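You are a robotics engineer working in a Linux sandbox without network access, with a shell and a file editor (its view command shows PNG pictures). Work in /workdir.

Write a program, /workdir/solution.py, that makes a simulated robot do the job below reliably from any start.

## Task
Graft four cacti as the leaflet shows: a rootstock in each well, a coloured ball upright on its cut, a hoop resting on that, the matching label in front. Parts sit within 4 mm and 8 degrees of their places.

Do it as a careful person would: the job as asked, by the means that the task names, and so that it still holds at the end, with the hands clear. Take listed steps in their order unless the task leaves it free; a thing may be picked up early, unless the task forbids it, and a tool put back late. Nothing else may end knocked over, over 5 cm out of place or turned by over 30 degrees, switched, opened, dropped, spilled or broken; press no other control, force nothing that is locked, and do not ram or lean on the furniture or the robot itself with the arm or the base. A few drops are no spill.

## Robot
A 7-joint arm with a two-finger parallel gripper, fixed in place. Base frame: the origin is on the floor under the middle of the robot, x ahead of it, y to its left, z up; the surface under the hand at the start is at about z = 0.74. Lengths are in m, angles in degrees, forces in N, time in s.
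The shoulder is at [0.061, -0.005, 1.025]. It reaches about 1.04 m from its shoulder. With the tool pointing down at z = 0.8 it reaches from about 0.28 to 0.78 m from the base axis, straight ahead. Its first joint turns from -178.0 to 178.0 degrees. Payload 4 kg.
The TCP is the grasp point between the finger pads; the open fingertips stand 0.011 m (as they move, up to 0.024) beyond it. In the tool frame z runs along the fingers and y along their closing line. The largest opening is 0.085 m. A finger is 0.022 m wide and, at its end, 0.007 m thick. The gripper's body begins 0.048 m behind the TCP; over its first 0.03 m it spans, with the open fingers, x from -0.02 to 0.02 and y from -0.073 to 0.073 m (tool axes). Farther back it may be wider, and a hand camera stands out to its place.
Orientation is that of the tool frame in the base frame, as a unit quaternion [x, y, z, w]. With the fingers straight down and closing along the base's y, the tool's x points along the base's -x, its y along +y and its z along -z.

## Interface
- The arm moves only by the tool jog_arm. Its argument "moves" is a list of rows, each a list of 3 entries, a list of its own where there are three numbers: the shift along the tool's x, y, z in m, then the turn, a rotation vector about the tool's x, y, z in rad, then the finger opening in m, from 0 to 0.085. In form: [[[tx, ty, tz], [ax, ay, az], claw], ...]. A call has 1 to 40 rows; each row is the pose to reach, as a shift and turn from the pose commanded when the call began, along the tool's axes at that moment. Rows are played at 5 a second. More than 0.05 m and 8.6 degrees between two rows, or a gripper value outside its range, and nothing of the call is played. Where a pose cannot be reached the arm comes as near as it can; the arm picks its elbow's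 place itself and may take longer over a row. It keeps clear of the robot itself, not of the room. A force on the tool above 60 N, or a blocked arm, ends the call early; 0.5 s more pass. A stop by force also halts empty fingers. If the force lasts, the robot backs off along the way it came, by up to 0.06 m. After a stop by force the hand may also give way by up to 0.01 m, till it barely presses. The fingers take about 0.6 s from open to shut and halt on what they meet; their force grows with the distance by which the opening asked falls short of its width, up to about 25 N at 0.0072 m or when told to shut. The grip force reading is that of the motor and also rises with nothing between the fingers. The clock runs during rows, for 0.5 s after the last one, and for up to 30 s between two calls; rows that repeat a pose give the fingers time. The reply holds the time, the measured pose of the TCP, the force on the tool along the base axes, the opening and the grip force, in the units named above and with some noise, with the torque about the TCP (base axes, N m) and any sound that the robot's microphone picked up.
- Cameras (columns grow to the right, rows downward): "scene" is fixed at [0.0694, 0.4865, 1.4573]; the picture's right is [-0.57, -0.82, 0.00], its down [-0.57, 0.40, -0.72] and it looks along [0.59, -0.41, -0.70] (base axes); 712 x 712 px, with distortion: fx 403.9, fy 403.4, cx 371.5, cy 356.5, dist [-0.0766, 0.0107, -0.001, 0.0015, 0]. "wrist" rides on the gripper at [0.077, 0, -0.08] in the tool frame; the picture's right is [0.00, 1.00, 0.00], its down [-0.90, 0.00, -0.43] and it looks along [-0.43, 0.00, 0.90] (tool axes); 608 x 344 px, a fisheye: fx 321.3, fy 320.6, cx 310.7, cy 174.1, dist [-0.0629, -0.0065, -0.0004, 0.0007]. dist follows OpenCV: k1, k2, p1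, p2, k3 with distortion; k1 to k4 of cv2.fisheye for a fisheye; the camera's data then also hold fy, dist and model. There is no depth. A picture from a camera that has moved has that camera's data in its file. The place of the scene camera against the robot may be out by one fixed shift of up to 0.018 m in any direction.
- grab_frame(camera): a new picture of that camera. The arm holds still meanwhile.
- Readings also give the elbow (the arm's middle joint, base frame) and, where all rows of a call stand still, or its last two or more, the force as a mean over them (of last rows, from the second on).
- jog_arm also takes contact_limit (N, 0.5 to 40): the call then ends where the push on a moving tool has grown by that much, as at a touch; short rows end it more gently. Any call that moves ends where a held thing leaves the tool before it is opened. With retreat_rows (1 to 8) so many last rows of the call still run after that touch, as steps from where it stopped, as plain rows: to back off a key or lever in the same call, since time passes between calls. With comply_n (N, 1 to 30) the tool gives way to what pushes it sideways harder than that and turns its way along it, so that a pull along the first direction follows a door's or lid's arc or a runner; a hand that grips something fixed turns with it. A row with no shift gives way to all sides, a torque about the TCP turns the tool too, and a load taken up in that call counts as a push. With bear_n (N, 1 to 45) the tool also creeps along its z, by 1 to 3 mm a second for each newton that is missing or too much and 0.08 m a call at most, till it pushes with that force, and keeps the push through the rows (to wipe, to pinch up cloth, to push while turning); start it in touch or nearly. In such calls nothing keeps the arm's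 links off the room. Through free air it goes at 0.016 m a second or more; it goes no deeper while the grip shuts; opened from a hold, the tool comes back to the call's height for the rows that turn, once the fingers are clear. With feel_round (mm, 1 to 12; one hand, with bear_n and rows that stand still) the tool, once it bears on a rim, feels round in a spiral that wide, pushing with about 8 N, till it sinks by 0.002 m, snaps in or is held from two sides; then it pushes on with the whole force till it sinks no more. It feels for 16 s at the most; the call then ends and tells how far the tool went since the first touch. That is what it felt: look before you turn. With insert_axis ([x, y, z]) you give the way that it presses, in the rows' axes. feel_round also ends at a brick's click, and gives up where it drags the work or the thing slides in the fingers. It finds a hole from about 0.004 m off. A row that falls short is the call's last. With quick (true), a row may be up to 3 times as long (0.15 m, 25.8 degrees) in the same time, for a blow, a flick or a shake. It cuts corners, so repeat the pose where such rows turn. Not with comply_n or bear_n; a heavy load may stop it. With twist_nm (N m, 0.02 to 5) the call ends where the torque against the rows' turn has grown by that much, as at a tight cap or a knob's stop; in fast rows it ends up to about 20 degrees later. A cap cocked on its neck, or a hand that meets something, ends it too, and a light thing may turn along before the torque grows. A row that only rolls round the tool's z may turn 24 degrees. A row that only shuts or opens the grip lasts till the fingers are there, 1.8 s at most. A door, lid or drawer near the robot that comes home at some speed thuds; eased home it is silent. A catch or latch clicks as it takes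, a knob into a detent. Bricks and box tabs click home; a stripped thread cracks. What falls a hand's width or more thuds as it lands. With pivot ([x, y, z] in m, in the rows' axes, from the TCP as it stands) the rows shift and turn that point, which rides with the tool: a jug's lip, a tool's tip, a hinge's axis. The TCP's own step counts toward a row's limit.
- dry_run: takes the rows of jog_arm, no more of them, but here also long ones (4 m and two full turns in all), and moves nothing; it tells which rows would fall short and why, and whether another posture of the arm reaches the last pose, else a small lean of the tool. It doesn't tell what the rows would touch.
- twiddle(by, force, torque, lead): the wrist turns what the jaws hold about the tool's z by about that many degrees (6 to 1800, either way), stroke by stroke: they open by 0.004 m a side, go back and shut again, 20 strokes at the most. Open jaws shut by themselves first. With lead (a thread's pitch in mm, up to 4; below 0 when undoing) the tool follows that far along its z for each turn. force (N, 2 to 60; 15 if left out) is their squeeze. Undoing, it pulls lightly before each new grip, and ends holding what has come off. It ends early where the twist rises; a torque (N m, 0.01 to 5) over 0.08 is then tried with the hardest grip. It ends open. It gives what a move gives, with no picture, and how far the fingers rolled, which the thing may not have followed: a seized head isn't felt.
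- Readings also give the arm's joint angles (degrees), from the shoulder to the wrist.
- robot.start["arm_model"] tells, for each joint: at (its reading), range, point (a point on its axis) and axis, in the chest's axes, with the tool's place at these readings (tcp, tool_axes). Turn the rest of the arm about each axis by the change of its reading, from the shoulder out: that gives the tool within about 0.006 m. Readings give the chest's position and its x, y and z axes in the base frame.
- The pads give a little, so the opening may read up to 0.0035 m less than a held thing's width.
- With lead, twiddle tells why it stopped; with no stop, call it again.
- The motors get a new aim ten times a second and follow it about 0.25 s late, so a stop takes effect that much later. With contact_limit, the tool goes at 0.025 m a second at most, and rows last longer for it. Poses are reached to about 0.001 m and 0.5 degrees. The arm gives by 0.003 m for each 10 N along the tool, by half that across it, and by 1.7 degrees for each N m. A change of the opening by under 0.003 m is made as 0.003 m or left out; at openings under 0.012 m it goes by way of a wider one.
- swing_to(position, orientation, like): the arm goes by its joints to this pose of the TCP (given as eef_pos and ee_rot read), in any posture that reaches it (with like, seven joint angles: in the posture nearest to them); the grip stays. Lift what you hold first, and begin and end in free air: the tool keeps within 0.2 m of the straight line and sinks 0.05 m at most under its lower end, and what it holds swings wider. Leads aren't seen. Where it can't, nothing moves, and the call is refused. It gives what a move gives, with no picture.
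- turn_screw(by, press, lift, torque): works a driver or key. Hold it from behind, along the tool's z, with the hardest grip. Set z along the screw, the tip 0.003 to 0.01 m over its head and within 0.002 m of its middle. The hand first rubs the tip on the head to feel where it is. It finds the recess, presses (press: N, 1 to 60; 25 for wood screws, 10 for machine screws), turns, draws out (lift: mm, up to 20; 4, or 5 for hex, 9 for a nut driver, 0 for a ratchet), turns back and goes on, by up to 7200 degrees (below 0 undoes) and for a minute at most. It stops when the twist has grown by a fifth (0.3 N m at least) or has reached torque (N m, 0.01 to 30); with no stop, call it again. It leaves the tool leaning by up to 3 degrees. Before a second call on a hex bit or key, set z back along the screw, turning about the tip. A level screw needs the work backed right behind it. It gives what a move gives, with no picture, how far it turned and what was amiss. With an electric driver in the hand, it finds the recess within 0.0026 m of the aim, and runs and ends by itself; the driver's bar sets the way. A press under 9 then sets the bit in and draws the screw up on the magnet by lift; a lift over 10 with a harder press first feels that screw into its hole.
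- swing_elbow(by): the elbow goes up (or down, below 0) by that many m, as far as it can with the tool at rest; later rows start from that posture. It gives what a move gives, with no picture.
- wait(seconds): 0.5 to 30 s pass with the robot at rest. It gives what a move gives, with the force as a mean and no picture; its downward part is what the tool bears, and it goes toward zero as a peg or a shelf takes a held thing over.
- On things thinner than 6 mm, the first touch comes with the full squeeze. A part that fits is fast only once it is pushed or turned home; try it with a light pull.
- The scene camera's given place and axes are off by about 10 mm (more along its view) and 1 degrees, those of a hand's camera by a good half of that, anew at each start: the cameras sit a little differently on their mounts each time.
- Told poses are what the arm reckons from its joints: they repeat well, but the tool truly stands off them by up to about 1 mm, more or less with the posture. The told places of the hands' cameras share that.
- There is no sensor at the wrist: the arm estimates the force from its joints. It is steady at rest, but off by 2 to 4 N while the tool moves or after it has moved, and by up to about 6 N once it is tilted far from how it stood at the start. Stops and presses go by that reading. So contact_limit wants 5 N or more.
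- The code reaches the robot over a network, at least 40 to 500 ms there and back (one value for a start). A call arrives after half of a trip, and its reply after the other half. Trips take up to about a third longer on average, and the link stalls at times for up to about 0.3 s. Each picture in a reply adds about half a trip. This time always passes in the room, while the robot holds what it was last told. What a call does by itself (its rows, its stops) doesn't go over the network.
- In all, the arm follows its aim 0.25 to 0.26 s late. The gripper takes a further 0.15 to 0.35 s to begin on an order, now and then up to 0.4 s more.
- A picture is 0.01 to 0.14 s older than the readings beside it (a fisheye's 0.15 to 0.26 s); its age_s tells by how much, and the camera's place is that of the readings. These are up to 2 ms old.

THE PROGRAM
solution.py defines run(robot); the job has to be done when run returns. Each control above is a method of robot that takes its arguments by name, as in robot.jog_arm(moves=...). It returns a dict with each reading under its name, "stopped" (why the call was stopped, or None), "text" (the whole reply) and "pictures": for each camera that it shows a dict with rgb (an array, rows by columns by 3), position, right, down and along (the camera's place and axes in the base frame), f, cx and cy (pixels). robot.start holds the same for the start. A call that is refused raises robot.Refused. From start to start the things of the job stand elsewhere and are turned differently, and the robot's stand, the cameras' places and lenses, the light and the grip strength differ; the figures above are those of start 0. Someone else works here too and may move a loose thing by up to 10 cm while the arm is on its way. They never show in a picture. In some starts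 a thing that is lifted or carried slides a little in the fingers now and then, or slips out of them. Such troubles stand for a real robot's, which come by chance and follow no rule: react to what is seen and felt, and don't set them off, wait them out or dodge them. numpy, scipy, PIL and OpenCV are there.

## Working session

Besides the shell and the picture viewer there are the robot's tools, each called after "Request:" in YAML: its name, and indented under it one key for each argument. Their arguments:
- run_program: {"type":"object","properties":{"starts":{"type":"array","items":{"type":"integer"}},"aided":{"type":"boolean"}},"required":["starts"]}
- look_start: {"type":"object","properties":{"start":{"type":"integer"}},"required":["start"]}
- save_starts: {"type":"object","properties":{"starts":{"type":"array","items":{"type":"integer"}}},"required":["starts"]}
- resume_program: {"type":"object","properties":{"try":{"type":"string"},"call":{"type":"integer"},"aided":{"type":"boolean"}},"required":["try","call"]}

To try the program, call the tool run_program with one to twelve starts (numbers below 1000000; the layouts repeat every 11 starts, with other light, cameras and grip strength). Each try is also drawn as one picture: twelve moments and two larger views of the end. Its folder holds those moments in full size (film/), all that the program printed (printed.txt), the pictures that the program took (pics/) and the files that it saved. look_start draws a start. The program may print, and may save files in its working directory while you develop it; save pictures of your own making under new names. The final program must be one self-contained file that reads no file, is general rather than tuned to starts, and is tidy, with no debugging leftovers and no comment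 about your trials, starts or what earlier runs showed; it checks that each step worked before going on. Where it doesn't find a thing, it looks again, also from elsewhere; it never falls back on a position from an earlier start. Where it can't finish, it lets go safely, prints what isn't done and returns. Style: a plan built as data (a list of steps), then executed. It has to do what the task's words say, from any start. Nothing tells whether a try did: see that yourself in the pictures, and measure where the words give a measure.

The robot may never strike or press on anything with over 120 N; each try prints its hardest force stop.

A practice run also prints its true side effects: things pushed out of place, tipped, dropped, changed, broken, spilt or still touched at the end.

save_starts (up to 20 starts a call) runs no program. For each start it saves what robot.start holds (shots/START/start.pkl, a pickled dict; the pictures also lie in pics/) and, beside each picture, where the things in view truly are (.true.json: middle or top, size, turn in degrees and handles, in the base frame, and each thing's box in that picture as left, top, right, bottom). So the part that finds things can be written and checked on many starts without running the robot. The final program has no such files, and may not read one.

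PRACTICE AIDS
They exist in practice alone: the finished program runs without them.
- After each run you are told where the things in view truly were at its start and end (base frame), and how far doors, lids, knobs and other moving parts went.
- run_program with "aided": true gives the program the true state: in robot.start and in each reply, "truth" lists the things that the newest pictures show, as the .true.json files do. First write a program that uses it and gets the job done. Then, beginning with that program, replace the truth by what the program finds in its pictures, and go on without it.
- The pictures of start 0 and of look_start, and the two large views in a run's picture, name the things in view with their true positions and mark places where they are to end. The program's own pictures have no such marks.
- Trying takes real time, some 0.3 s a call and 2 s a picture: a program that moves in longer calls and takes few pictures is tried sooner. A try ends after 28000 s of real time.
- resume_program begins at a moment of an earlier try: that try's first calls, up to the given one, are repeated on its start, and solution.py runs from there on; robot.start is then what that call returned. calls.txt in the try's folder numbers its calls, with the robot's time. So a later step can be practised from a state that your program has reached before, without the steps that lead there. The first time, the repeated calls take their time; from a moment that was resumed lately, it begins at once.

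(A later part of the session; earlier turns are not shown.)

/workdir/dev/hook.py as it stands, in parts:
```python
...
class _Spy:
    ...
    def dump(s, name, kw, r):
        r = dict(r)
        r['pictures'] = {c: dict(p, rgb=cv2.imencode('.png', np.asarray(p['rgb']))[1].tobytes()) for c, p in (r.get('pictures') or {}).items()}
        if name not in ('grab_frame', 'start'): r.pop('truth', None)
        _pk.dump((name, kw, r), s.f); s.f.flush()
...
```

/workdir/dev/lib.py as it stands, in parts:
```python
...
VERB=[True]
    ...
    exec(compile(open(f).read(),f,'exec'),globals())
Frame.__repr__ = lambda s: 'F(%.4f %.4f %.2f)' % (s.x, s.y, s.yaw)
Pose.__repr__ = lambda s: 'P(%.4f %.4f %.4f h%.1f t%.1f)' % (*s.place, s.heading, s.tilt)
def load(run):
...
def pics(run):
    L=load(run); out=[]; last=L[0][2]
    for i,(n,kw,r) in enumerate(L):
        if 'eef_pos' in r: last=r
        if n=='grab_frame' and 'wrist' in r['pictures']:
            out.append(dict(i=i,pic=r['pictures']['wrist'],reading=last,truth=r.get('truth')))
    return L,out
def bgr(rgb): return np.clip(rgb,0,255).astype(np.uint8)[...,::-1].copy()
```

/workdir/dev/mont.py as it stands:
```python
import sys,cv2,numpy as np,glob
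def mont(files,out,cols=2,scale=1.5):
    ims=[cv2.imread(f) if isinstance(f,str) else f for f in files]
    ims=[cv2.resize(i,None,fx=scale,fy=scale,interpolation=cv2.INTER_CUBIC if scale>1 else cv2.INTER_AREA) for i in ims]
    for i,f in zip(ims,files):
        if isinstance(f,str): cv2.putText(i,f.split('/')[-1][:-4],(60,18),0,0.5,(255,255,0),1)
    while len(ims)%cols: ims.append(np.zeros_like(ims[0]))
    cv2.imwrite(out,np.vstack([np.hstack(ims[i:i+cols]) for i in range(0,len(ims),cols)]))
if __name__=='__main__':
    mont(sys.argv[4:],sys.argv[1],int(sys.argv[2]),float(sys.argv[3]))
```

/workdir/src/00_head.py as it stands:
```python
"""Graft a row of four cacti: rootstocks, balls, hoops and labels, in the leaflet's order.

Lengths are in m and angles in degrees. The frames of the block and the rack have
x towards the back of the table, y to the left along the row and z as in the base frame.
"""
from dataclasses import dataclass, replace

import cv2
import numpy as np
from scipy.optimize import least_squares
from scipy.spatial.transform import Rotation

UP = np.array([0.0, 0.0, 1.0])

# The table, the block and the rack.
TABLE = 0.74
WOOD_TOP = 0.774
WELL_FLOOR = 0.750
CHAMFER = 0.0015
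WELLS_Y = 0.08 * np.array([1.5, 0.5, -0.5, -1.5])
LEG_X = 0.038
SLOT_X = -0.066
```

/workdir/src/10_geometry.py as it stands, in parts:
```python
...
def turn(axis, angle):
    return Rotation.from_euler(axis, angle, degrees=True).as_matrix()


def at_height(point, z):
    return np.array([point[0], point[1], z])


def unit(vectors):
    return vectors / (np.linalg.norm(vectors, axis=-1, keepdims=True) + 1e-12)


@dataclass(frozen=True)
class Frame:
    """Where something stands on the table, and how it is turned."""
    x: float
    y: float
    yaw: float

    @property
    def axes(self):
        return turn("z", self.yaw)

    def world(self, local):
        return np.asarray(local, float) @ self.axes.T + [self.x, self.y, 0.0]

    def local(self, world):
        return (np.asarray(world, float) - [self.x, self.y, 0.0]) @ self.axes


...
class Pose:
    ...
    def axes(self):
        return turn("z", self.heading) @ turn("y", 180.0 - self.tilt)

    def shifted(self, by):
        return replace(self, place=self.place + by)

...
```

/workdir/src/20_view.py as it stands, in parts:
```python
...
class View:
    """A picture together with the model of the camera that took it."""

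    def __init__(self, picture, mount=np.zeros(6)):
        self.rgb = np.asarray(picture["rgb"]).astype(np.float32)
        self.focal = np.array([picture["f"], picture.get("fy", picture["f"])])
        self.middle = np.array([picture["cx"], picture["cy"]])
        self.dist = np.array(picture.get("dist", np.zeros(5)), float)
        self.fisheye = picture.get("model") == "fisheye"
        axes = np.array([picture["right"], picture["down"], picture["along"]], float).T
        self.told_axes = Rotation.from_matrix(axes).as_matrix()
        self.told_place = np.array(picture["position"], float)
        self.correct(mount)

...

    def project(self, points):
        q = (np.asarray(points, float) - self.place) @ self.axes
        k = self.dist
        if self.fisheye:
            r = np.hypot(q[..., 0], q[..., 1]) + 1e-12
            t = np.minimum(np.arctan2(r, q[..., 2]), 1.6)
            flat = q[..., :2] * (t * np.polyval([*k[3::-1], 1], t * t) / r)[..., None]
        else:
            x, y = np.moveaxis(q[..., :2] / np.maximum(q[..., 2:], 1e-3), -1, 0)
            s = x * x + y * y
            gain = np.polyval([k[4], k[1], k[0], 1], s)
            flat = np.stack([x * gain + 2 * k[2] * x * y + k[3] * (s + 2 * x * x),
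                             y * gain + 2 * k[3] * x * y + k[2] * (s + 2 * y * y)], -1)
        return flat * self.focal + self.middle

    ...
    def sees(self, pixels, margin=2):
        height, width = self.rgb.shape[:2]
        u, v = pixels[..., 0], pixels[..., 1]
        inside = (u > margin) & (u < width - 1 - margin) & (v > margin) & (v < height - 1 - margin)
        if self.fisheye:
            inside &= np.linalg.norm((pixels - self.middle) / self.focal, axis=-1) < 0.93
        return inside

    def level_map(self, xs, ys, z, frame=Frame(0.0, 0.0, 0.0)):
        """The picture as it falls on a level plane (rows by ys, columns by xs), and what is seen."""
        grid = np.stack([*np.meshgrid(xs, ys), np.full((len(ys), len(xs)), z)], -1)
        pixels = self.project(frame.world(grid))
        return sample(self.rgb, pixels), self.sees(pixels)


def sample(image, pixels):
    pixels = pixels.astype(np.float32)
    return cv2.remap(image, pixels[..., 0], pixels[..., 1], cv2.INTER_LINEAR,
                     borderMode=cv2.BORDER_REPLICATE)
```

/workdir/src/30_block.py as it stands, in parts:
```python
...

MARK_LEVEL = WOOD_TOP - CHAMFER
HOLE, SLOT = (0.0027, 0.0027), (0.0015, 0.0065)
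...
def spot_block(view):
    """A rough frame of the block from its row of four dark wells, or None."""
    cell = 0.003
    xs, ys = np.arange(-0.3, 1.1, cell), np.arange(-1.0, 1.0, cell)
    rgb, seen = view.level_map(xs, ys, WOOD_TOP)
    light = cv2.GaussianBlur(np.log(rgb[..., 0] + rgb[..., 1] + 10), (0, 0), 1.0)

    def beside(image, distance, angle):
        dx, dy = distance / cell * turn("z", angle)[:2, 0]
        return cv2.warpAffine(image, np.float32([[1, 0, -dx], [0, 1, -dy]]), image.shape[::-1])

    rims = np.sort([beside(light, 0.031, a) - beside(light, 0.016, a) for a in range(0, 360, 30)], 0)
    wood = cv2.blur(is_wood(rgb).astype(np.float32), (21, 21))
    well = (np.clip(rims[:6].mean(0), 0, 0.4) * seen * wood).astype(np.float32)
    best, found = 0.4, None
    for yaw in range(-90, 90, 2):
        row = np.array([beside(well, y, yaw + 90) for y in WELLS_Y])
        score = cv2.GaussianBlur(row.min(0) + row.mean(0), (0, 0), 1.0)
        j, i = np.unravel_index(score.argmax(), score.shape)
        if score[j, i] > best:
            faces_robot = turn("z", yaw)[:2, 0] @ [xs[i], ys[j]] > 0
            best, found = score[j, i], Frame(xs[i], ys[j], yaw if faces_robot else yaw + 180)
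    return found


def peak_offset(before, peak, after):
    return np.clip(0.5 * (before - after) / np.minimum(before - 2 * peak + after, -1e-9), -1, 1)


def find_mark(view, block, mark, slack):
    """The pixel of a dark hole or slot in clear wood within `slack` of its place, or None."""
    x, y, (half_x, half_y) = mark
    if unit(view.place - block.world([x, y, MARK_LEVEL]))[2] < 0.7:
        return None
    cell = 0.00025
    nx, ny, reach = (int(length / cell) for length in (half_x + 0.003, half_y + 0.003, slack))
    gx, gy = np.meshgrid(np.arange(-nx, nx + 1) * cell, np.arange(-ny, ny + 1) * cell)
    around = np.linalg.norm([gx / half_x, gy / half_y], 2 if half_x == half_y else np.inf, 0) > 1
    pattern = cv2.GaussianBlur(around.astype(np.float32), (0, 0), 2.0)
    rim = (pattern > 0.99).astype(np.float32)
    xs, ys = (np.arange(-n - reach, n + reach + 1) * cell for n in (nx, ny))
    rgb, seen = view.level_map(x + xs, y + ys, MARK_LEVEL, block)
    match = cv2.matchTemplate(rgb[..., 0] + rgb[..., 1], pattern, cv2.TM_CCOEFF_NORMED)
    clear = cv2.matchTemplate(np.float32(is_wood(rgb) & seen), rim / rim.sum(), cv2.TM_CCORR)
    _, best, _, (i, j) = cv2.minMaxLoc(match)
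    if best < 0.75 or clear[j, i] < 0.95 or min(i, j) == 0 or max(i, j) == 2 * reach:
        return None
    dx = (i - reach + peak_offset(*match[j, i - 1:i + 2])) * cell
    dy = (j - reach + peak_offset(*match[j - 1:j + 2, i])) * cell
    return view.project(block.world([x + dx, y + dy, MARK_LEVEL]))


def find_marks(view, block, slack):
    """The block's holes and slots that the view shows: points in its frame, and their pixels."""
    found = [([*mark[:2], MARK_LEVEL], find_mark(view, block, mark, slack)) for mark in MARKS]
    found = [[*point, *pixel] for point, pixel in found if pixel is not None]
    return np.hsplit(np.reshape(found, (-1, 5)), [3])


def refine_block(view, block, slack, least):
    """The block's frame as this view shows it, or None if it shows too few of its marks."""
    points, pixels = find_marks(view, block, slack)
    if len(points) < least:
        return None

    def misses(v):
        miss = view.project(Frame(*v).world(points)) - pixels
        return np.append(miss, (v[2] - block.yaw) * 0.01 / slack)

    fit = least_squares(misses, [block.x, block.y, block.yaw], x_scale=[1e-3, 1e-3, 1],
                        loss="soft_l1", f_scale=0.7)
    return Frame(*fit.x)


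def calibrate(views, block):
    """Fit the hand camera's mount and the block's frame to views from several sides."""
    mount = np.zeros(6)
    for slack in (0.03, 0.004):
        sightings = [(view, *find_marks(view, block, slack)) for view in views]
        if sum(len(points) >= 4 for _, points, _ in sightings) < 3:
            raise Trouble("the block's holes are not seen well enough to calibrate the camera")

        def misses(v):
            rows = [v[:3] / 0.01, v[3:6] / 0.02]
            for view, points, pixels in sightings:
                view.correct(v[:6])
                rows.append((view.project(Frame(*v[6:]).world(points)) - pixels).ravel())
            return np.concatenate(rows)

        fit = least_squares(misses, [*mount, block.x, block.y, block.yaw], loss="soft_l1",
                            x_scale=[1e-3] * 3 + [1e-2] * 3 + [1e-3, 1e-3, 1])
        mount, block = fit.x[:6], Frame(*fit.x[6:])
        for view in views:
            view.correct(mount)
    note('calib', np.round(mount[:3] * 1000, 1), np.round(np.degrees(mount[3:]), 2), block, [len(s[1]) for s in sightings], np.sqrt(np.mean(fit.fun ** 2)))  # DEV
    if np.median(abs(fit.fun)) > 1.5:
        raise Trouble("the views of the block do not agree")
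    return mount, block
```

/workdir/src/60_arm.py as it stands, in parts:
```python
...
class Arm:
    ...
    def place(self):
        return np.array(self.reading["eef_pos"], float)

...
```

```bash
cd /workdir && cat > dev/tmp.py <<'E'
exec(open('/workdir/dev/lib.py').read())
cal=pickle.load(open('dev/cal.pkl','rb'))
ims=[]
for run,(m,b) in cal.items():
    L,P=pics(run); b=Frame(*b)
    V=[View(p['pic'],m) for p in P]
    W=[]
    for v in V[:5]:
        px=v.project(b.world([[[x,y,WOOD_TOP] for x in np.arange(-.06,.04,.005)] for y in (-.08,0,.08)]))
        w=np.median(sample(v.rgb,px)[v.sees(px)],0); W.append(w/w[1])
    w=np.median(W,0); gain=np.array([1/.77,1,.68])/w
    C={}
    for v,p in zip(V,P):
        for t in p['truth']:
            c=np.array(t['centre']); n=t['name']; top=t['foot_top_z'][1]
            to=unit(at_height(v.place-c,0))
            if 'ball' in n: pts={n.split()[0][:3]+'B':c}
            elif 'root' in n: pts={'cut':at_height(c,top)}
            elif 'hoop' in n: pts={'blue':at_height(c,top-.006)}
            elif 'label' in n: pts={n.split()[0][:3]+'L':at_height(c,top-.006)} if abs(unit(v.place-c)@b.axes[:,0])>.3 else {}
            else: pts={}
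            if 'root' in n and unit(v.place-c)[2]<.8: pts['pot']=at_height(c,.768)+to*.023
            for k,q in pts.items():
                px=v.project(q)
                if v.sees(px,6) and px[1]<215 and np.linalg.norm(q-v.place)<.42:
                    u,r=px.round().astype(int); col=v.rgb[r-1:r+2,u-1:u+2].mean((0,1))*gain
                    h=cv2.cvtColor(np.float32([[col]]),cv2.COLOR_RGB2HSV)[0,0]; h[0]=(h[0]+90)%360-90
                    C.setdefault(k,[]).append(h)
    print(run[4:],np.std(W,0).max().round(3),' '.join('%s %d/%.2f/%d'%(k,*np.median(C[k],0)) for k in sorted(C)))
    if len(V)>9:
        for k in (7,8):
            hsv=cv2.cvtColor(cv2.GaussianBlur(np.float32(V[k].rgb*gain),(0,0),.8),cv2.COLOR_RGB2HSV)
            ims+= [bgr(V[k].rgb*gain)]
mont(ims,'v/m1.png',4,.8)
E
python3 dev/tmp.py
```

```text
start1 0.022 blue 210/0.54/73 cut 63/0.27/181 oraB 18/0.62/227 pinB -22/0.41/241 pot 13/0.69/107 redB 1/0.59/214 yelB 41/0.62/209
start2 0.013 blue 211/0.59/76 cut 65/0.26/176 oraB 20/0.65/185 oraL 23/0.82/146 pinB -24/0.45/206 pot 14/0.71/89 redB 1/0.60/191 redL 5/0.75/126 yelB 41/0.60/204
start3 0.01 blue 214/0.56/94 cut 69/0.26/143 oraB 17/0.56/209 oraL 22/0.74/190 pinL -27/0.49/205 pot 12/0.71/121 redB 0/0.56/177 redL 2/0.67/183 yelB 43/0.69/161 yelL 44/0.72/176
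start4 0.017 oraB 19/0.65/177 yelB 40/0.79/120
start5 0.018 blue 209/0.48/111 cut 50/0.29/266 oraB 31/0.47/265 oraL 22/0.80/250 pinL -12/0.51/250 pot 16/0.65/152 redB 6/0.49/265 redL 6/0.70/217 yelB 52/0.43/268 yelL 42/0.78/245
start7 0.018 blue 213/0.60/94 cut 64/0.27/152 oraB 19/0.65/194 oraL 22/0.83/144 pinL -20/0.52/152 pot 14/0.71/93 redB 1/0.60/160 redL 4/0.74/125 yelB 41/0.62/166 yelL 43/0.84/150
start8 0.014 blue 211/0.52/106 cut 65/0.27/200 oraB 20/0.65/227 pinB -23/0.41/258 pot 15/0.64/95 redB 1/0.53/237 yelB 41/0.56/247
start9 0.016 blue 212/0.55/127 cut 61/0.28/216 oraB 22/0.60/238 pot 14/0.64/131 redB 3/0.66/185 yelB 42/0.62/223
start10 0.011 blue 213/0.52/86 cut 64/0.25/154 oraB 18/0.61/175 pot 15/0.64/90 redB 0/0.57/183 yelB 42/0.65/182
start17 0.022 blue 210/0.58/89 cut 60/0.29/193 oraB 19/0.61/238 pinB -18/0.45/228 pot 14/0.72/83 redB 3/0.64/178 yelB 40/0.62/181
```

View /workdir/v/m1.png

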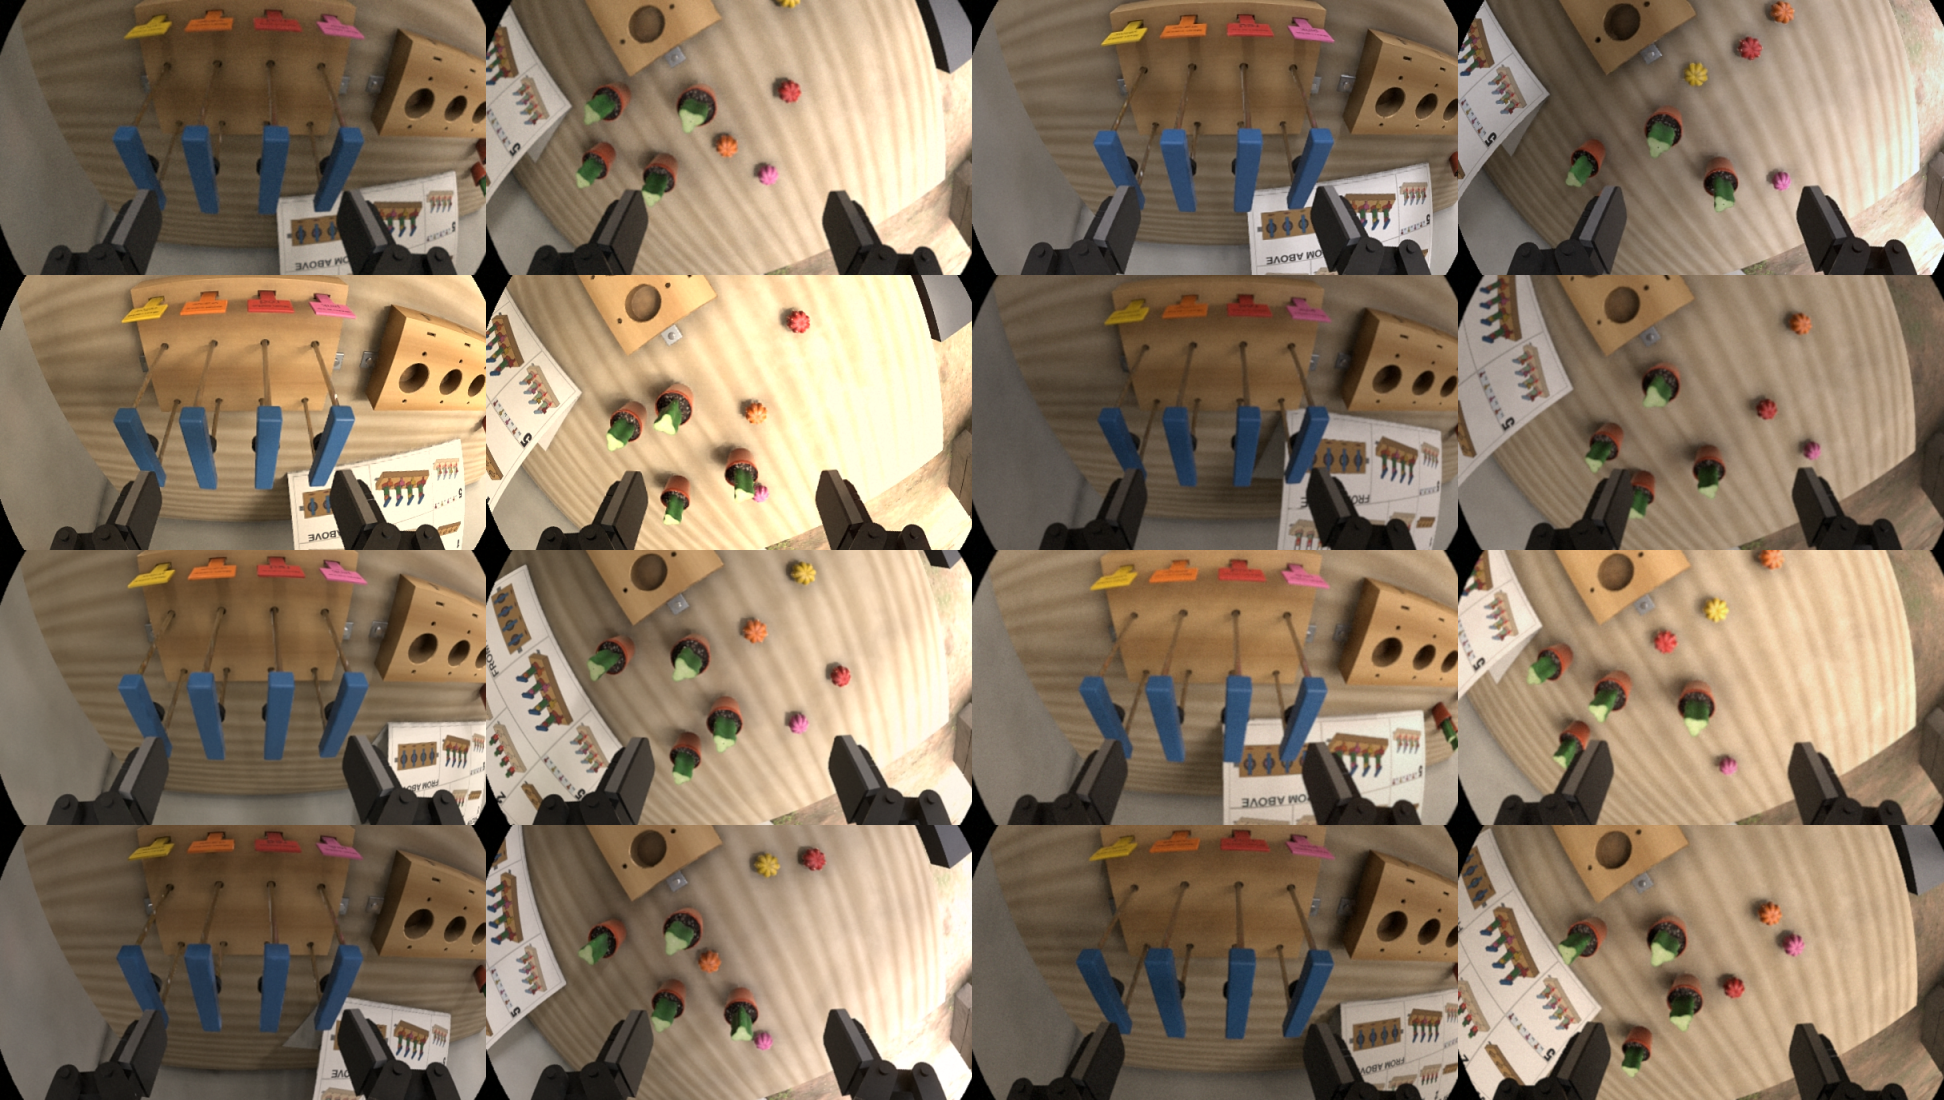

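```bash
cd /workdir && cat > dev/tmp.py <<'E'
exec(open('/workdir/dev/lib.py').read())
cal=pickle.load(open('dev/cal.pkl','rb'))
rows=[]
for run in ('008_start5','008_start9','008_start7','008_start1'):
    m,b=cal[run]; L,P=pics(run); V=[View(p['pic'],m) for p in P]
    row=[]
    for n in ('yellow cactus','orange cactus','red cactus','pink cactus','root'):
        best=None
        for v,p in zip(V,P):
            for t in p['truth']:
                if n in t['name']:
                    c=np.array(t['centre']); px=v.project(c); d=np.linalg.norm(c-v.place)
                    if v.sees(px,25) and px[1]<235 and (best is None or d<best[0]): best=(d,v,px)
        if best is None: row+= [np.zeros((64,64,3),np.uint8)]*2; continue
        d,v,px=best
        crop=cv2.getRectSubPix(v.rgb,(64,64),tuple(px.round()))
        hsv=cv2.cvtColor(crop,cv2.COLOR_RGB2HSV)
        row+=[bgr(crop),cv2.applyColorMap(np.uint8(hsv[...,1]*255),cv2.COLORMAP_TURBO)]
    rows+=row
mont(rows,'v/m1.png',10,2.8)
E
python3 dev/tmp.py
```

```text
(no output)
```

View /workdir/v/m1.png

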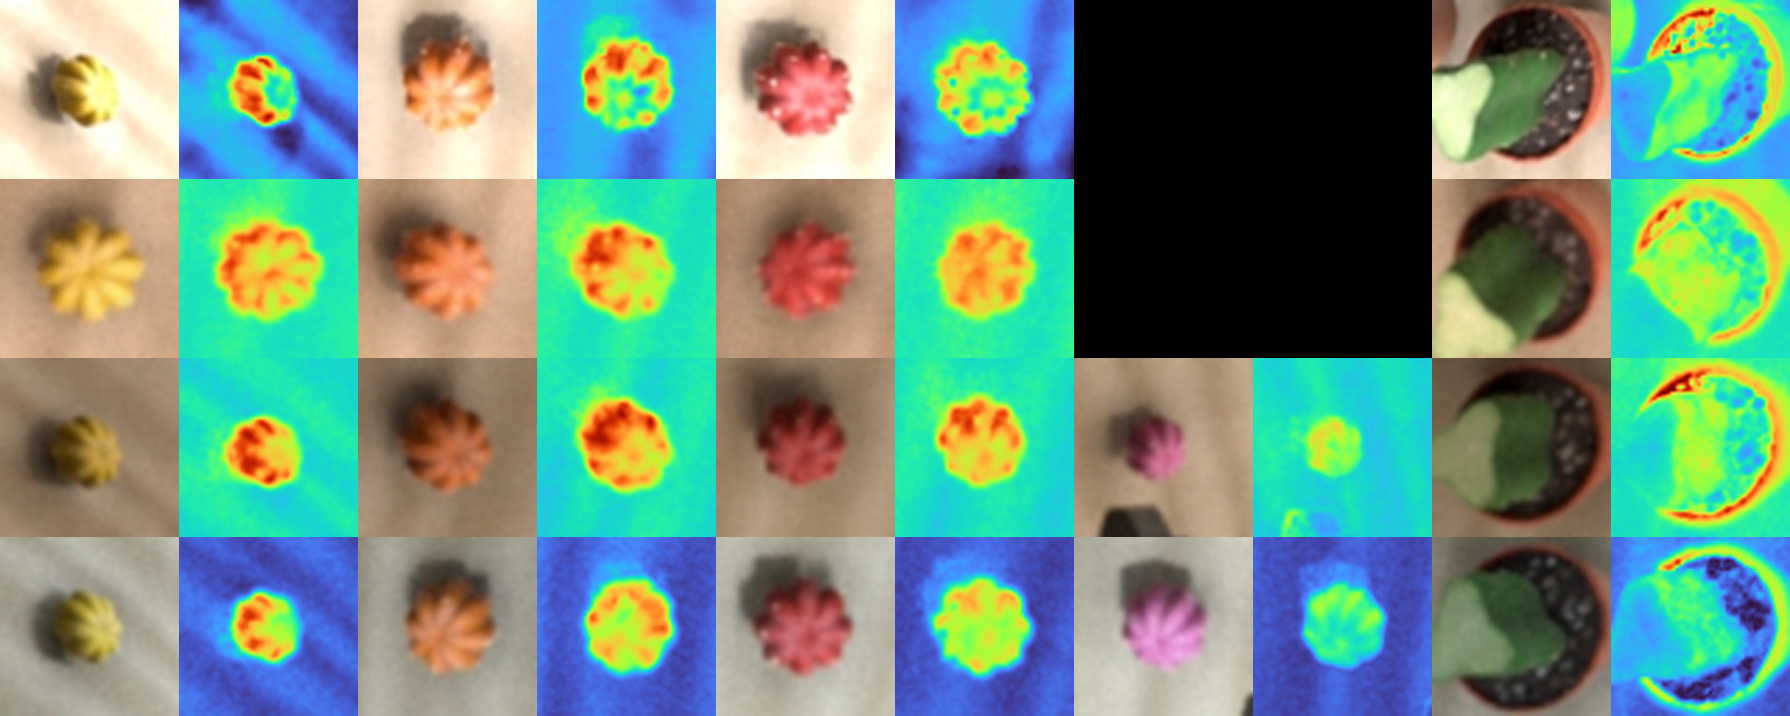

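```bash
cd /workdir && ls runs/005_start0/pics/*wrist.png | wc -l; python3 dev/mont.py v/m1.png 5 0.62 $(ls runs/005_start0/pics/*wrist.png | tail -n +2 | head -25)
```

```text
32
```

View /workdir/v/m1.png

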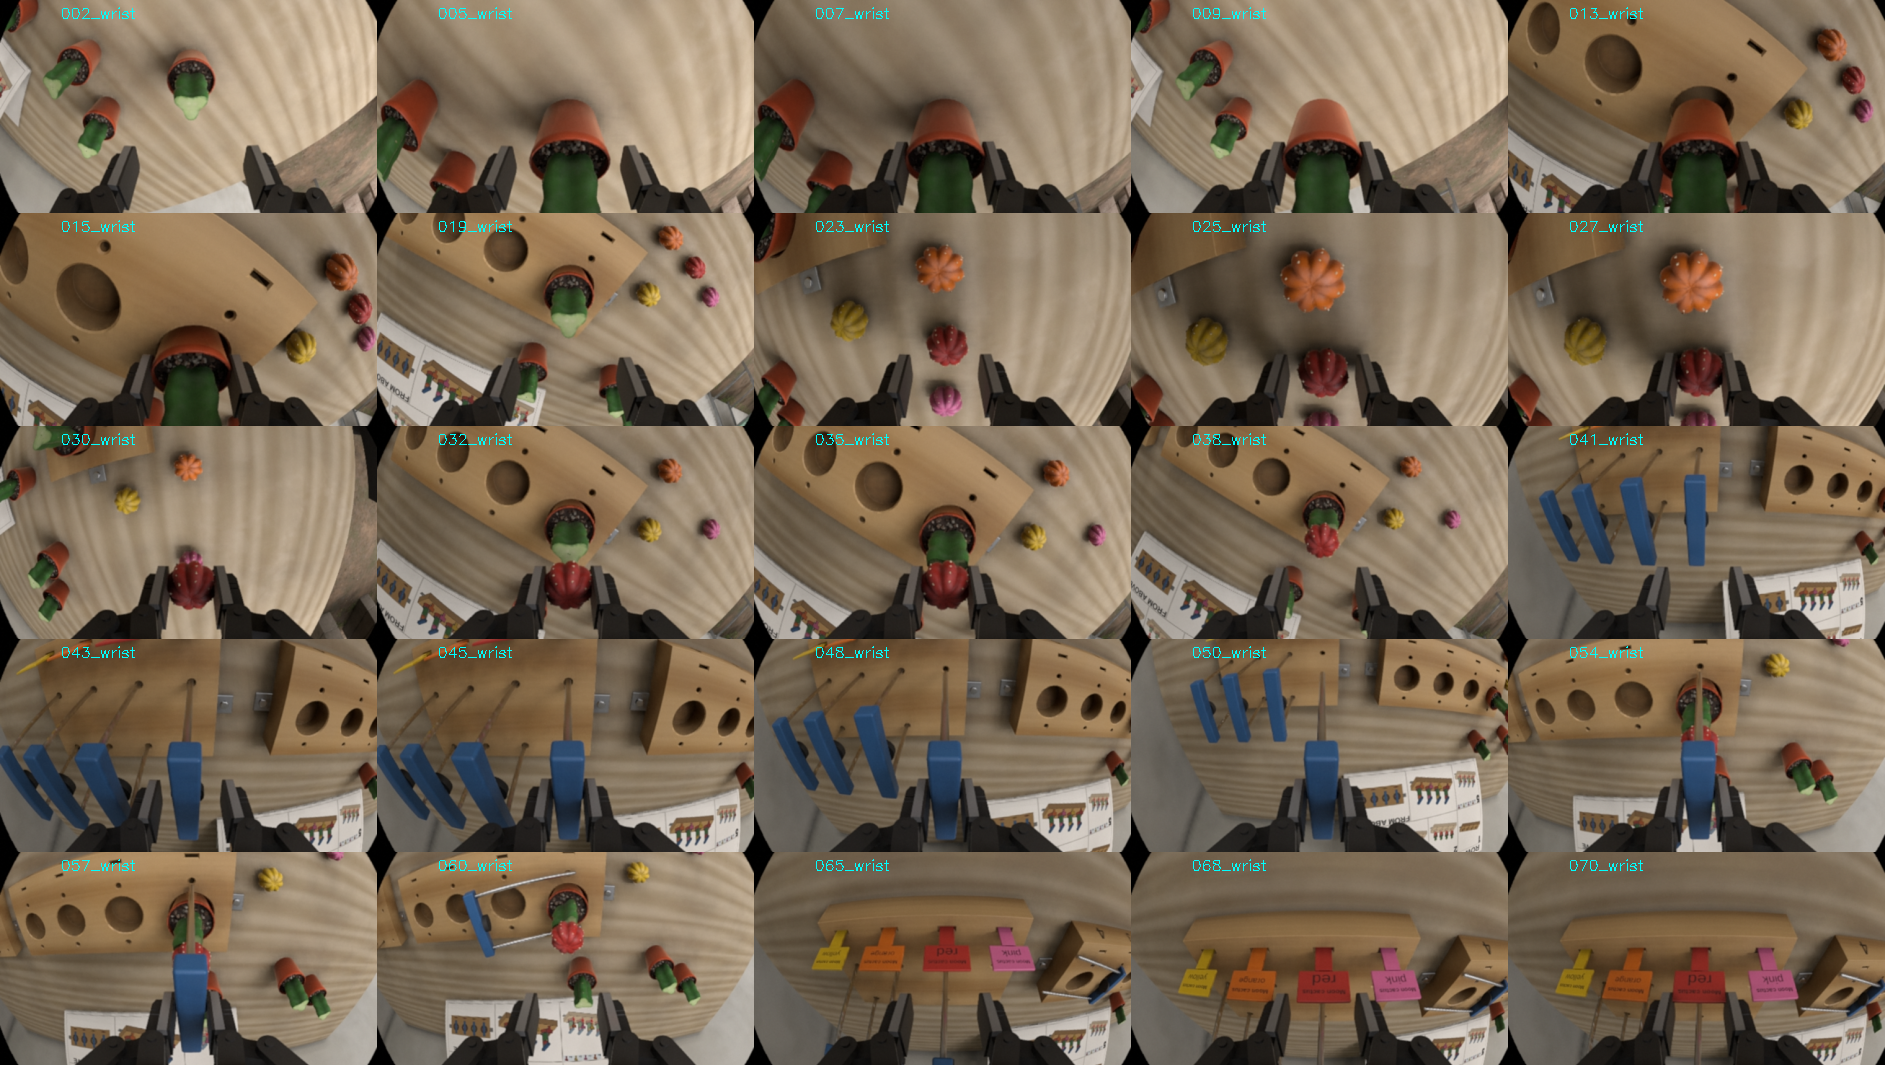

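```bash
cd /workdir && python3 - <<'E'
s=open('src/10_geometry.py').read()
a=s.index('@dataclass(frozen=True)\nclass Frame'); b=s.index('@dataclass(frozen=True)\nclass Pose')
s=s[:a]+'''def peak_offset(before, peak, after):
    """Where the parabola through three neighbouring values has its top."""
    return np.clip(0.5 * (before - after) / np.minimum(before - 2 * peak + after, -1e-9), -1, 1)


@dataclass(frozen=True)
class Frame:
    """Where something is, and how it is turned."""
    place: np.ndarray
    axes: np.ndarray

    @staticmethod
    def upright(x, y, yaw=0.0, z=0.0):
        return Frame(np.array([x, y, z], float), turn("z", yaw))

    @property
    def yaw(self):
        return np.degrees(np.arctan2(self.axes[1, 0], self.axes[0, 0]))

    @property
    def lean(self):
        return np.degrees(np.arccos(np.clip(self.axes[2, 2], -1, 1)))

    def world(self, local):
        return np.asarray(local, float) @ self.axes.T + self.place

    def local(self, world):
        return (np.asarray(world, float) - self.place) @ self.axes

    def carrying(self, inner):
        """Where a frame is that is given within this one."""
        return Frame(self.world(inner.place), self.axes @ inner.axes)

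    def within(self, outer):
        """This frame as it is given within another."""
        return Frame(outer.local(self.place), outer.axes.T @ self.axes)

    def nudged(self, by):
        """Shifted along its own axes by the first three numbers, and turned by the other three."""
        by = np.asarray(by, float)
        return self.carrying(Frame(by[:3], Rotation.from_rotvec(by[3:], degrees=True).as_matrix()))


'''+s[b:]
s=s.replace('''    def shifted(self, by):''','''    @property
    def frame(self):
        return Frame(self.place, self.axes)

    def shifted(self, by):''')
open('src/10_geometry.py','w').write(s)

s=open('src/20_view.py').read()
s=s.replace('''    def __init__(self, picture, mount=np.zeros(6)):
        self.rgb = np.asarray(picture["rgb"]).astype(np.float32)
''','''    def __init__(self, picture, mount=np.zeros(6), balance=np.ones(3)):
        self.rgb = np.minimum(np.asarray(picture["rgb"]) * balance, 255).astype(np.float32)
''')
a=s.index('        self.told_axes = Rot'); b=s.index('    def project')
s=s[:a]+'''        self.told = Frame(np.array(picture["position"]), Rotation.from_matrix(axes).as_matrix())
        self.correct(mount)

    def correct(self, mount):
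        """Allow for the camera's shift and turn on its mount."""
        camera = self.told.nudged(mount)
        self.place, self.axes = camera.place, camera.axes

'''+s[b:]
a=s.index('    def level_map'); b=s.index('def sample')
s=s[:a]+'''    def level_map(self, image, xs, ys, z, frame=Frame.upright(0, 0)):
        """An image as it falls on a level plane (rows by ys, columns by xs), and what is seen."""
        grid = np.stack([*np.meshgrid(xs, ys), np.full((len(ys), len(xs)), z)], -1)
        pixels = self.project(frame.world(grid))
        return sample(image, pixels), self.sees(pixels)

    @cached_property
    def tint(self):
        """Each pixel's hue and saturation as the angle and size of a complex number."""
        smooth = cv2.GaussianBlur(self.rgb, (0, 0), 0.7)
        return smooth @ np.exp(2j * np.pi / 3 * np.arange(3)) / (smooth.max(-1) + 8)

    def painted(self, paint):
        """1 where the picture has the paint's colour, which glare makes paler, and else 0."""
        glare = np.clip((self.rgb.max(-1) - 200) / 50, 0, 1)
        off = abs(np.angle(self.tint * np.exp(-1j * np.radians(paint.hue)), deg=True))
        return np.float32((off < paint.spread + 4 * glare)
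                          & (abs(self.tint) > paint.palest * (1 - 0.3 * glare)))


'''+s[b:]
open('src/20_view.py','w').write(s)

s=open('src/30_block.py').read()
a=s.index('def peak_offset'); b=s.index('def find_mark(')
s=s[:a]+s[b:]
s=s.replace('view.level_map(','view.level_map(view.rgb, ').replace('Frame(','Frame.upright(').replace('block.x, block.y','*block.place[:2]')
s=s.replace('v[3:6] / 0.02','v[3:6] / 1.0').replace('[1e-3] * 3 + [1e-2] * 3','[1e-3] * 3 + [1] * 3').replace('np.round(np.degrees(mount[3:]), 2)','np.round(mount[3:], 2)')
s+='''

def white_balance(views, block):
    """Gains for red, green and blue that give the block's wood its own colour."""
    bare = block.world([[[x, y, WOOD_TOP] for x in np.arange(-0.06, 0.04, 0.005)]
                        for y in WELLS_Y[:-1] - 0.04])
    pixels = [view.project(bare) for view in views]
    colours = np.concatenate([sample(v.rgb, p)[v.sees(p)] for v, p in zip(views, pixels)]) + 1
    darker = colours[colours[:, 1] <= np.median(colours[:, 1])]
    gains = WOOD_COLOUR / np.median(darker / darker[:, 1:2], 0)
    return gains / gains.min()
'''
s=s.replace('MARK_LEVEL = W','WOOD_COLOUR = np.array([1.28, 1.0, 0.69])\nMARK_LEVEL = W')
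open('src/30_block.py','w').write(s)
s=open('src/00_head.py').read()
s=s.replace('from dataclasses import dataclass, replace\n','from dataclasses import dataclass, replace\nfrom functools import cached_property\nfrom itertools import product\n')
open('src/00_head.py','w').write(s)
for f in ('dev/lib.py','dev/hook.py'):
    s=open(f).read()
    s=s.replace("'F(%.4f %.4f %.2f)' % (s.x, s.y, s.yaw)","'F(%.4f %.4f %.4f y%.1f l%.1f)' % (*s.place, s.yaw, s.lean)")
    open(f,'w').write(s)
E
cat > src/40_parts.py <<'E'

# ---------------------------------------------------------------- finding the parts

@dataclass(frozen=True)
class Paint:
    """A colour: its hue, how far that may stray, and its usual and its least saturation."""
    hue: float
    spread: float
    usual: float
    palest: float

    @property
    def tint(self):
        return self.usual * np.exp(1j * np.radians(self.hue))


GROUND = Paint(29, 0, 0.35, 0)
GREEN = Paint(95, 48, 0.4, 0.14)
CLAY = Paint(12, 12, 0.6, 0.4)
BLUE = Paint(211, 25, 0.45, 0.25)
COLOURS = {"red": Paint(1, 9, 0.6, 0.42), "yellow": Paint(44, 8, 0.6, 0.45),
           "pink": Paint(-22, 14, 0.42, 0.24), "orange": Paint(19, 8, 0.6, 0.45)}


def box(xs, ys, zs):
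    return np.array(list(product(xs, ys, zs)))


def lathe(*rings):
    """Points round the z axis on rings given as (height, radius)."""
    angles = np.radians(np.arange(0, 360, 10))
    return np.array([[r * np.cos(a), r * np.sin(a), z] for z, r in rings for a in angles])


@dataclass(frozen=True)
class Shape:
    """A kind of part, drawn about the point where it is gripped, with z up."""
    solids: tuple
    foot: float
    width: float


POT = Shape((lathe((-0.045, 0.020), (0.0, 0.025)),), foot=0.045, width=0.050)
BALL = Shape((lathe((-0.011, 0.010), (-0.006, 0.0133), (0.0, 0.0145), (0.006, 0.0133),
                    (0.011, 0.010), (0.0145, 0.004)),), foot=0.011, width=0.030)
HOOP = Shape((box((-0.046, 0.046), (-0.007, 0.007), (-0.006, 0.006)),), foot=0.130, width=0.014)
LABEL = Shape((box((-0.001, 0.001), (-0.017, 0.017), (-0.012, 0.012)),
               box((-0.001, 0.001), (-0.006, 0.006), (-0.046, -0.012))), foot=0.052, width=0.002)


def patches(view, paint, level, size, block):
    """Places on a level where a patch of paint of about that size shows, the fullest first."""
    cell = 0.002
    under = block.local(view.place)
    xs, ys = (middle + np.arange(-0.3, 0.3, cell) for middle in under[:2])
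    painted, seen = view.level_map(view.painted(paint), xs, ys, level, block)
    kernel = tuple(int(length / cell) | 1 for length in size)
    filled = cv2.GaussianBlur(cv2.blur(painted * seen, kernel), (0, 0), 2.0)
    peaks = (filled > 0.35) & (filled == cv2.dilate(filled, np.ones((21, 21))))
    rows, columns = np.nonzero(peaks)
    order = np.argsort(-filled[peaks])[:12]
    return [block.world([xs[i], ys[j], level]) for j, i in zip(rows[order], columns[order])]


def silhouette(view, frame, solid, count=60):
    """Points of a convex solid along its outline, and the outward directions in the picture."""
    seen = (frame.world(solid) - view.place) @ view.axes
    flat = seen[:, :2] / np.maximum(seen[:, 2:], 1e-3)
    ring = cv2.convexHull(np.float32(flat), returnPoints=False)[:, 0]
    ring = np.append(ring, ring[0])
    way = np.append(0, np.cumsum(np.linalg.norm(np.diff(flat[ring], axis=0), axis=1)))
    points, onward = (np.stack([np.interp((np.arange(count) + ahead) / count * way[-1], way, along)
                                for along in solid[ring].T], -1) for ahead in (0.5, 0.55))
    pixels = view.project(frame.world(points))
    normals = unit(view.project(frame.world(onward)) - pixels)[:, ::-1] * [1, -1]
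    return points, normals * np.sign(np.sum(normals * (pixels - pixels.mean(0))))


def edge_offsets(view, paint, pixels, normals, reach):
    """How far along each normal the paint ends, and whether it was seen to end there."""
    away = paint.tint - GROUND.tint
    strength = np.float32(np.clip(((view.tint - GROUND.tint) / away).real, 0, 1))
    offsets = np.arange(-2 * round(reach) - 6, 2 * round(reach) + 7) / 2
    lines = pixels[:, None] + offsets[:, None] * normals[:, None]
    fall = -np.gradient(cv2.GaussianBlur(sample(strength, lines), (13, 1), 1.6), axis=1)
    inside = sample(cv2.dilate(view.painted(paint), np.ones((3, 3))), lines - 2 * normals[:, None])
    score = fall * inside * view.sees(lines) * np.exp(-0.5 * (offsets / (reach + 1)) ** 2)
    rows, best = np.arange(len(pixels)), 3 + score[:, 3:-3].argmax(1)
    fine = peak_offset(*(fall[rows, best + k] for k in (-1, 0, 1)))
    return offsets[best] + fine / 2, score[rows, best] > 0.03


def fit_outline(views, shape, paint, start, freedom):
    """Move a shape till its outline lies on the paint's edges.

    `freedom` tells how far it may be off along and about each of its own axes.
    Returns its frame and the share of its outline that lies on an edge.
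    """
    freedom = np.array(freedom, float)
    steps = np.zeros(7)
    for search in (0.010, 0.007, 0.004, 0.002, 0.002):
        frame, targets = start.nudged(steps[:6] * freedom), []
        for view, solid in product(views, shape.solids):
            points, normals = silhouette(view, frame, solid)
            pixels = view.project(frame.world(points))
            scale = view.focal[0] / np.linalg.norm(frame.place - view.place)
            offsets, found = edge_offsets(view, paint, pixels, normals, search * scale)
            edges = pixels + offsets[:, None] * normals
            targets.append((view, points[found], normals[found], edges[found], 0.5 + 0.0003 * scale))

        def misses(v):
            moved = start.nudged(v[:6] * freedom)
            return np.concatenate([v] + [
                (np.sum((view.project(moved.world(points)) - edges) * normals, 1) + 0.15 * v[6]) / blur
                for view, points, normals, edges, blur in targets])

        fit = least_squares(misses, steps, loss="cauchy", f_scale=search / 0.002, max_nfev=20)
        steps = fit.x
    support = np.sum(abs(fit.fun[7:]) < 1.5) / (60 * len(targets))
    return start.nudged(steps[:6] * freedom), support
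E
cat > dev/tmp.py <<'E'
exec(open('/workdir/dev/lib.py').read())
VERB[0]=False
res={}
for run in ['008_start%d'%s for s in (1,2,3,4,5,7,8,9,10)]+['007_start17']:
    L,P=pics(run)
    V=[View(p['pic']) for p in P[:5]]
    b=spot_block(V[0]); b=refine_block(V[0],b,0.015,6)
    m,b=calibrate(V,b); res[run]=(m,(*b.place[:2],b.yaw),white_balance(V,b))
pickle.dump(res,open('dev/cal.pkl','wb'))
E
python3 dev/tmp.py
cat >> dev/lib.py <<'E'
def draw(im,view,frame,shape,col=(0,255,0),k=1):
    for s in shape.solids:
        p,n=silhouette(view,frame,s)
        for q in (view.project(frame.world(p))+.5)*k-.5: cv2.circle(im,tuple(np.round(q).astype(int)),0 if k<2 else 1,col,-1)
E
cat > dev/det.py <<'E'
exec(open('/workdir/dev/lib.py').read())
from multiprocessing import Pool
cal=pickle.load(open('dev/cal.pkl','rb'))
def job(run):
    cv2.setNumThreads(1)
    m,b,g=cal[run]; L,P=pics(run); b=Frame.upright(*b); out=[]
    for k,p in enumerate(P):
        v=View(p['pic'],m,g); jobs=[]
        if k in (0,8,9,10):
            jobs+=[('root',GREEN,0.812,(.026,.026),POT,CLAY,.785,[.02,.02,0,0,0,0])]
            jobs+=[(c+' cactus',q,0.753,(.024,.024),BALL,q,.751,[.02,.02,0,0,0,0]) for c,q in COLOURS.items()]
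        if k in (6,7):
            jobs+=[('hoop',BLUE,.874,(.09,.014),HOOP,BLUE,.874,[.02,.02,0,0,0,5])]
            jobs+=[(c+' plant',q,.802,(.008,.032),LABEL,q,.802,[.02,.02,0,0,0,5]) for c,q in COLOURS.items() if k==7]
        for name,q,lev,size,shape,paint,z,free in jobs:
            T=[np.array(t['centre']) for t in p['truth'] if name in t['name']]; hit=set()
            for c in patches(v,q,lev,size,b):
                f,s=fit_outline([v],shape,paint,Frame.upright(*c[:2],b.yaw,z),free)
                d=[np.linalg.norm((t-f.place)[:2]) for t in T]
                if d and min(d)<.012:
                    i=int(np.argmin(d)); hit.add(i); out.append((name,'ok',s,((f.place-T[i])@b.axes)[:2]*1e3,run,k,f.yaw-b.yaw))
                else: out.append((name,'false',s,v.project(f.place),run,k))
            for i,t in enumerate(T):
                px=v.project(at_height(t,z))
                if i not in hit and v.sees(px,15) and px[1]<225: out.append((name,'miss',0,px,run,k))
    return out
R=sum(Pool(8).map(job,list(cal)),[])
for n in sorted(set(r[0] for r in R)):
    ok=[r for r in R if r[:2]==(n,'ok')]; good=[r for r in ok if r[2]>.4]; e=np.array([r[3] for r in good])
    print(n,len(ok),'support',np.percentile([r[2] for r in ok],[0,10,50,90]).round(2),'err',e.mean(0).round(1),e.std(0).round(1),abs(e).max(0).round(1))
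    F=sorted([r for r in R if r[:2]==(n,'false')],key=lambda r:-r[2])
    print('   false',len(F),*['%.2f@%s/%d%s'%(r[2],r[4][9:],r[5],r[3].round()) for r in F[:3]],'miss',*['%s/%d%s'%(r[4][9:],r[5],r[3].round()) for r in R if r[:2]==(n,'miss')])
E
nproc; export OMP_NUM_THREADS=1; time python3 dev/det.py
```

```text
2
hoop 72 support [0.67 0.72 0.85 0.88] err [-1.3 -1.6] [1.3 1.4] [4.4 5.5]
   false 0 miss
orange cactus 30 support [0.6  0.73 0.98 1.  ] err [0.5 0.1] [1.1 1. ] [3.2 3.7]
   false 73 0.77@2/0[475. 205.] 0.77@9/8[152. 226.] 0.75@3/0[412. 280.] miss 1/0[520. 210.] 5/0[537. 190.] 8/0[529. 160.] 10/0[498. 207.] 17/0[563. 113.]
orange plant 9 support [0.57 0.58 0.59 0.61] err [-0.1  0.3] [0.9 0.7] [1.6 1.3]
   false 14 0.23@2/7[532. 116.] 0.23@5/7[521. 121.] 0.23@17/7[528. 120.] miss
pink cactus 21 support [0.62 0.87 1.   1.  ] err [0.6 0.8] [1.2 0.9] [2.9 3.7]
   false 0 miss 1/0[553. 205.] 2/0[545. 179.] 3/0[569. 192.] 4/0[586. 178.] 7/0[583. 172.] 8/0[575. 195.] 17/0[583. 123.]
pink plant 9 support [0.56 0.56 0.57 0.59] err [ 0.3 -0.3] [0.7 0.6] [1.5 1.4]
   false 0 miss
red cactus 29 support [0.87 0.96 1.   1.  ] err [0.6 0.3] [0.9 0.9] [3.1 2.8]
   false 1 0.22@7/8[67. 68.] miss 1/0[544. 135.] 2/0[538. 128.] 4/0[541. 180.] 7/0[543. 172.] 8/0[587. 140.] 17/0[561. 185.]
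red plant 9 support [0.57 0.57 0.6  0.6 ] err [ 0.  -0.2] [0.8 0.6] [1.1 1.5]
   false 0 miss
root 100 support [0.15 0.5  0.65 0.77] err [-0.2 -0.9] [1.2 1.3] [4.5 4.7]
   false 111 0.30@3/0[419. 304.] 0.27@3/9[374. 205.] 0.27@9/10[176. 149.] miss 1/10[44. 41.] 3/9[374. 192.] 5/9[312.  93.] 5/9[355. 213.] 5/10[171. 211.] 8/9[270. 200.] 9/0[522. 220.] 9/10[182. 137.] 9/10[28. 84.] 10/9[360. 196.]
yellow cactus 25 support [0.47 0.64 0.97 1.  ] err [0.2 0.1] [1.2 0.6] [3.9 1.5]
   false 14 0.48@5/10[241. 144.] 0.40@5/8[337. 172.] 0.10@5/8[234.  45.] miss
yellow plant 9 support [0.52 0.53 0.56 0.59] err [-0.3  1.1] [1.3 0.6] [2.4 1.8]
   false 6 0.17@5/7[544. 159.] 0.05@5/7[564. 165.] 0.03@5/7[492. 148.] miss
real	0m23.241s
user	0m44.250s
sys	0m0.316s
```

```bash
cd /workdir && cat > dev/tmp.py <<'E'
exec(open('/workdir/dev/lib.py').read())
cal=pickle.load(open('dev/cal.pkl','rb'))
ims=[]
for run,k in (('008_start3',7),('008_start5',6),('008_start5',9),('008_start3',9)):
    m,b,g=cal[run]; L,P=pics(run); b=Frame.upright(*b); p=P[k]; v=View(p['pic'],m,g)
    im=cv2.resize(bgr(v.rgb),None,fx=2.6,fy=2.6,interpolation=cv2.INTER_CUBIC)
    for t in p['truth']:
        n=t['name']; c=t['centre']
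        sh,pa,z=(POT,CLAY,.785) if 'root' in n else (HOOP,BLUE,.874) if 'hoop' in n else (BALL,COLOURS[n.split()[0]],.751) if 'ball' in n else (LABEL,COLOURS[n.split()[0]],.802)
        if not v.sees(v.project(at_height(c,z)),5): continue
        f,s=fit_outline([v],sh,pa,Frame.upright(*c[:2],b.yaw,z),[.02,.02,0,0,0,5*(sh in (HOOP,) if False else 'hoop' in n or 'label' in n)])
        draw(im,v,f,sh,k=2.6); print(n[:10],((f.place-c)[:2]*1e3).round(1),round(s,2),end=' | ')
    print(); ims.append(im[:720,260:1200])
mont(ims,'v/m1.png',2,1)
E
python3 dev/tmp.py
```

```text
grafting h [-3.3 -3.6] 0.92 | red plant  [-0.6 -0.1] 0.58 | grafting h [-3.4 -2.8] 0.92 | yellow pla [-1.7  2.2] 0.53 | grafting h [-3.5 -0.7] 0.87 | pink plant [-0.  -0.2] 0.59 | grafting h [-4.1  0.4] 0.72 | orange pla [-1.2  1.5] 0.58 | 
grafting h [-0.9 -2.5] 0.83 | red plant  [-0.2  0. ] 0.68 | grafting h [-0.7 -2.3] 0.85 | yellow pla [-0.6 -0.6] 0.61 | grafting h [-1.2 -1.7] 0.87 | pink plant [0.5 1.1] 0.56 | grafting h [-1.6 -0.6] 0.83 | orange pla [-0.5 -0. ] 0.68 | 
potted roo [-0.1 -1.5] 0.77 | red cactus [0.5 0.9] 0.97 | potted roo [ 1.2 -1.9] 0.57 | potted roo [-1.4 -1.7] 0.72 | pink cactu [-3.3 13.9] 0.23 | potted roo [ 0.7 -1.6] 0.7 | orange cac [ 1.1 -0.2] 0.73 | Traceback (most recent call last):
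  File "/workdir/dev/tmp.py", line 9, in <module>
    sh,pa,z=(POT,CLAY,.785) if 'root' in n else (HOOP,BLUE,.874) if 'hoop' in n else (BALL,COLOURS[n.split()[0]],.751) if 'ball' in n else (LABEL,COLOURS[n.split()[0]],.802)
                                                                                                                                                  ~~~~~~~^^^^^^^^^^^^^^
KeyError: 'leaflet'
```

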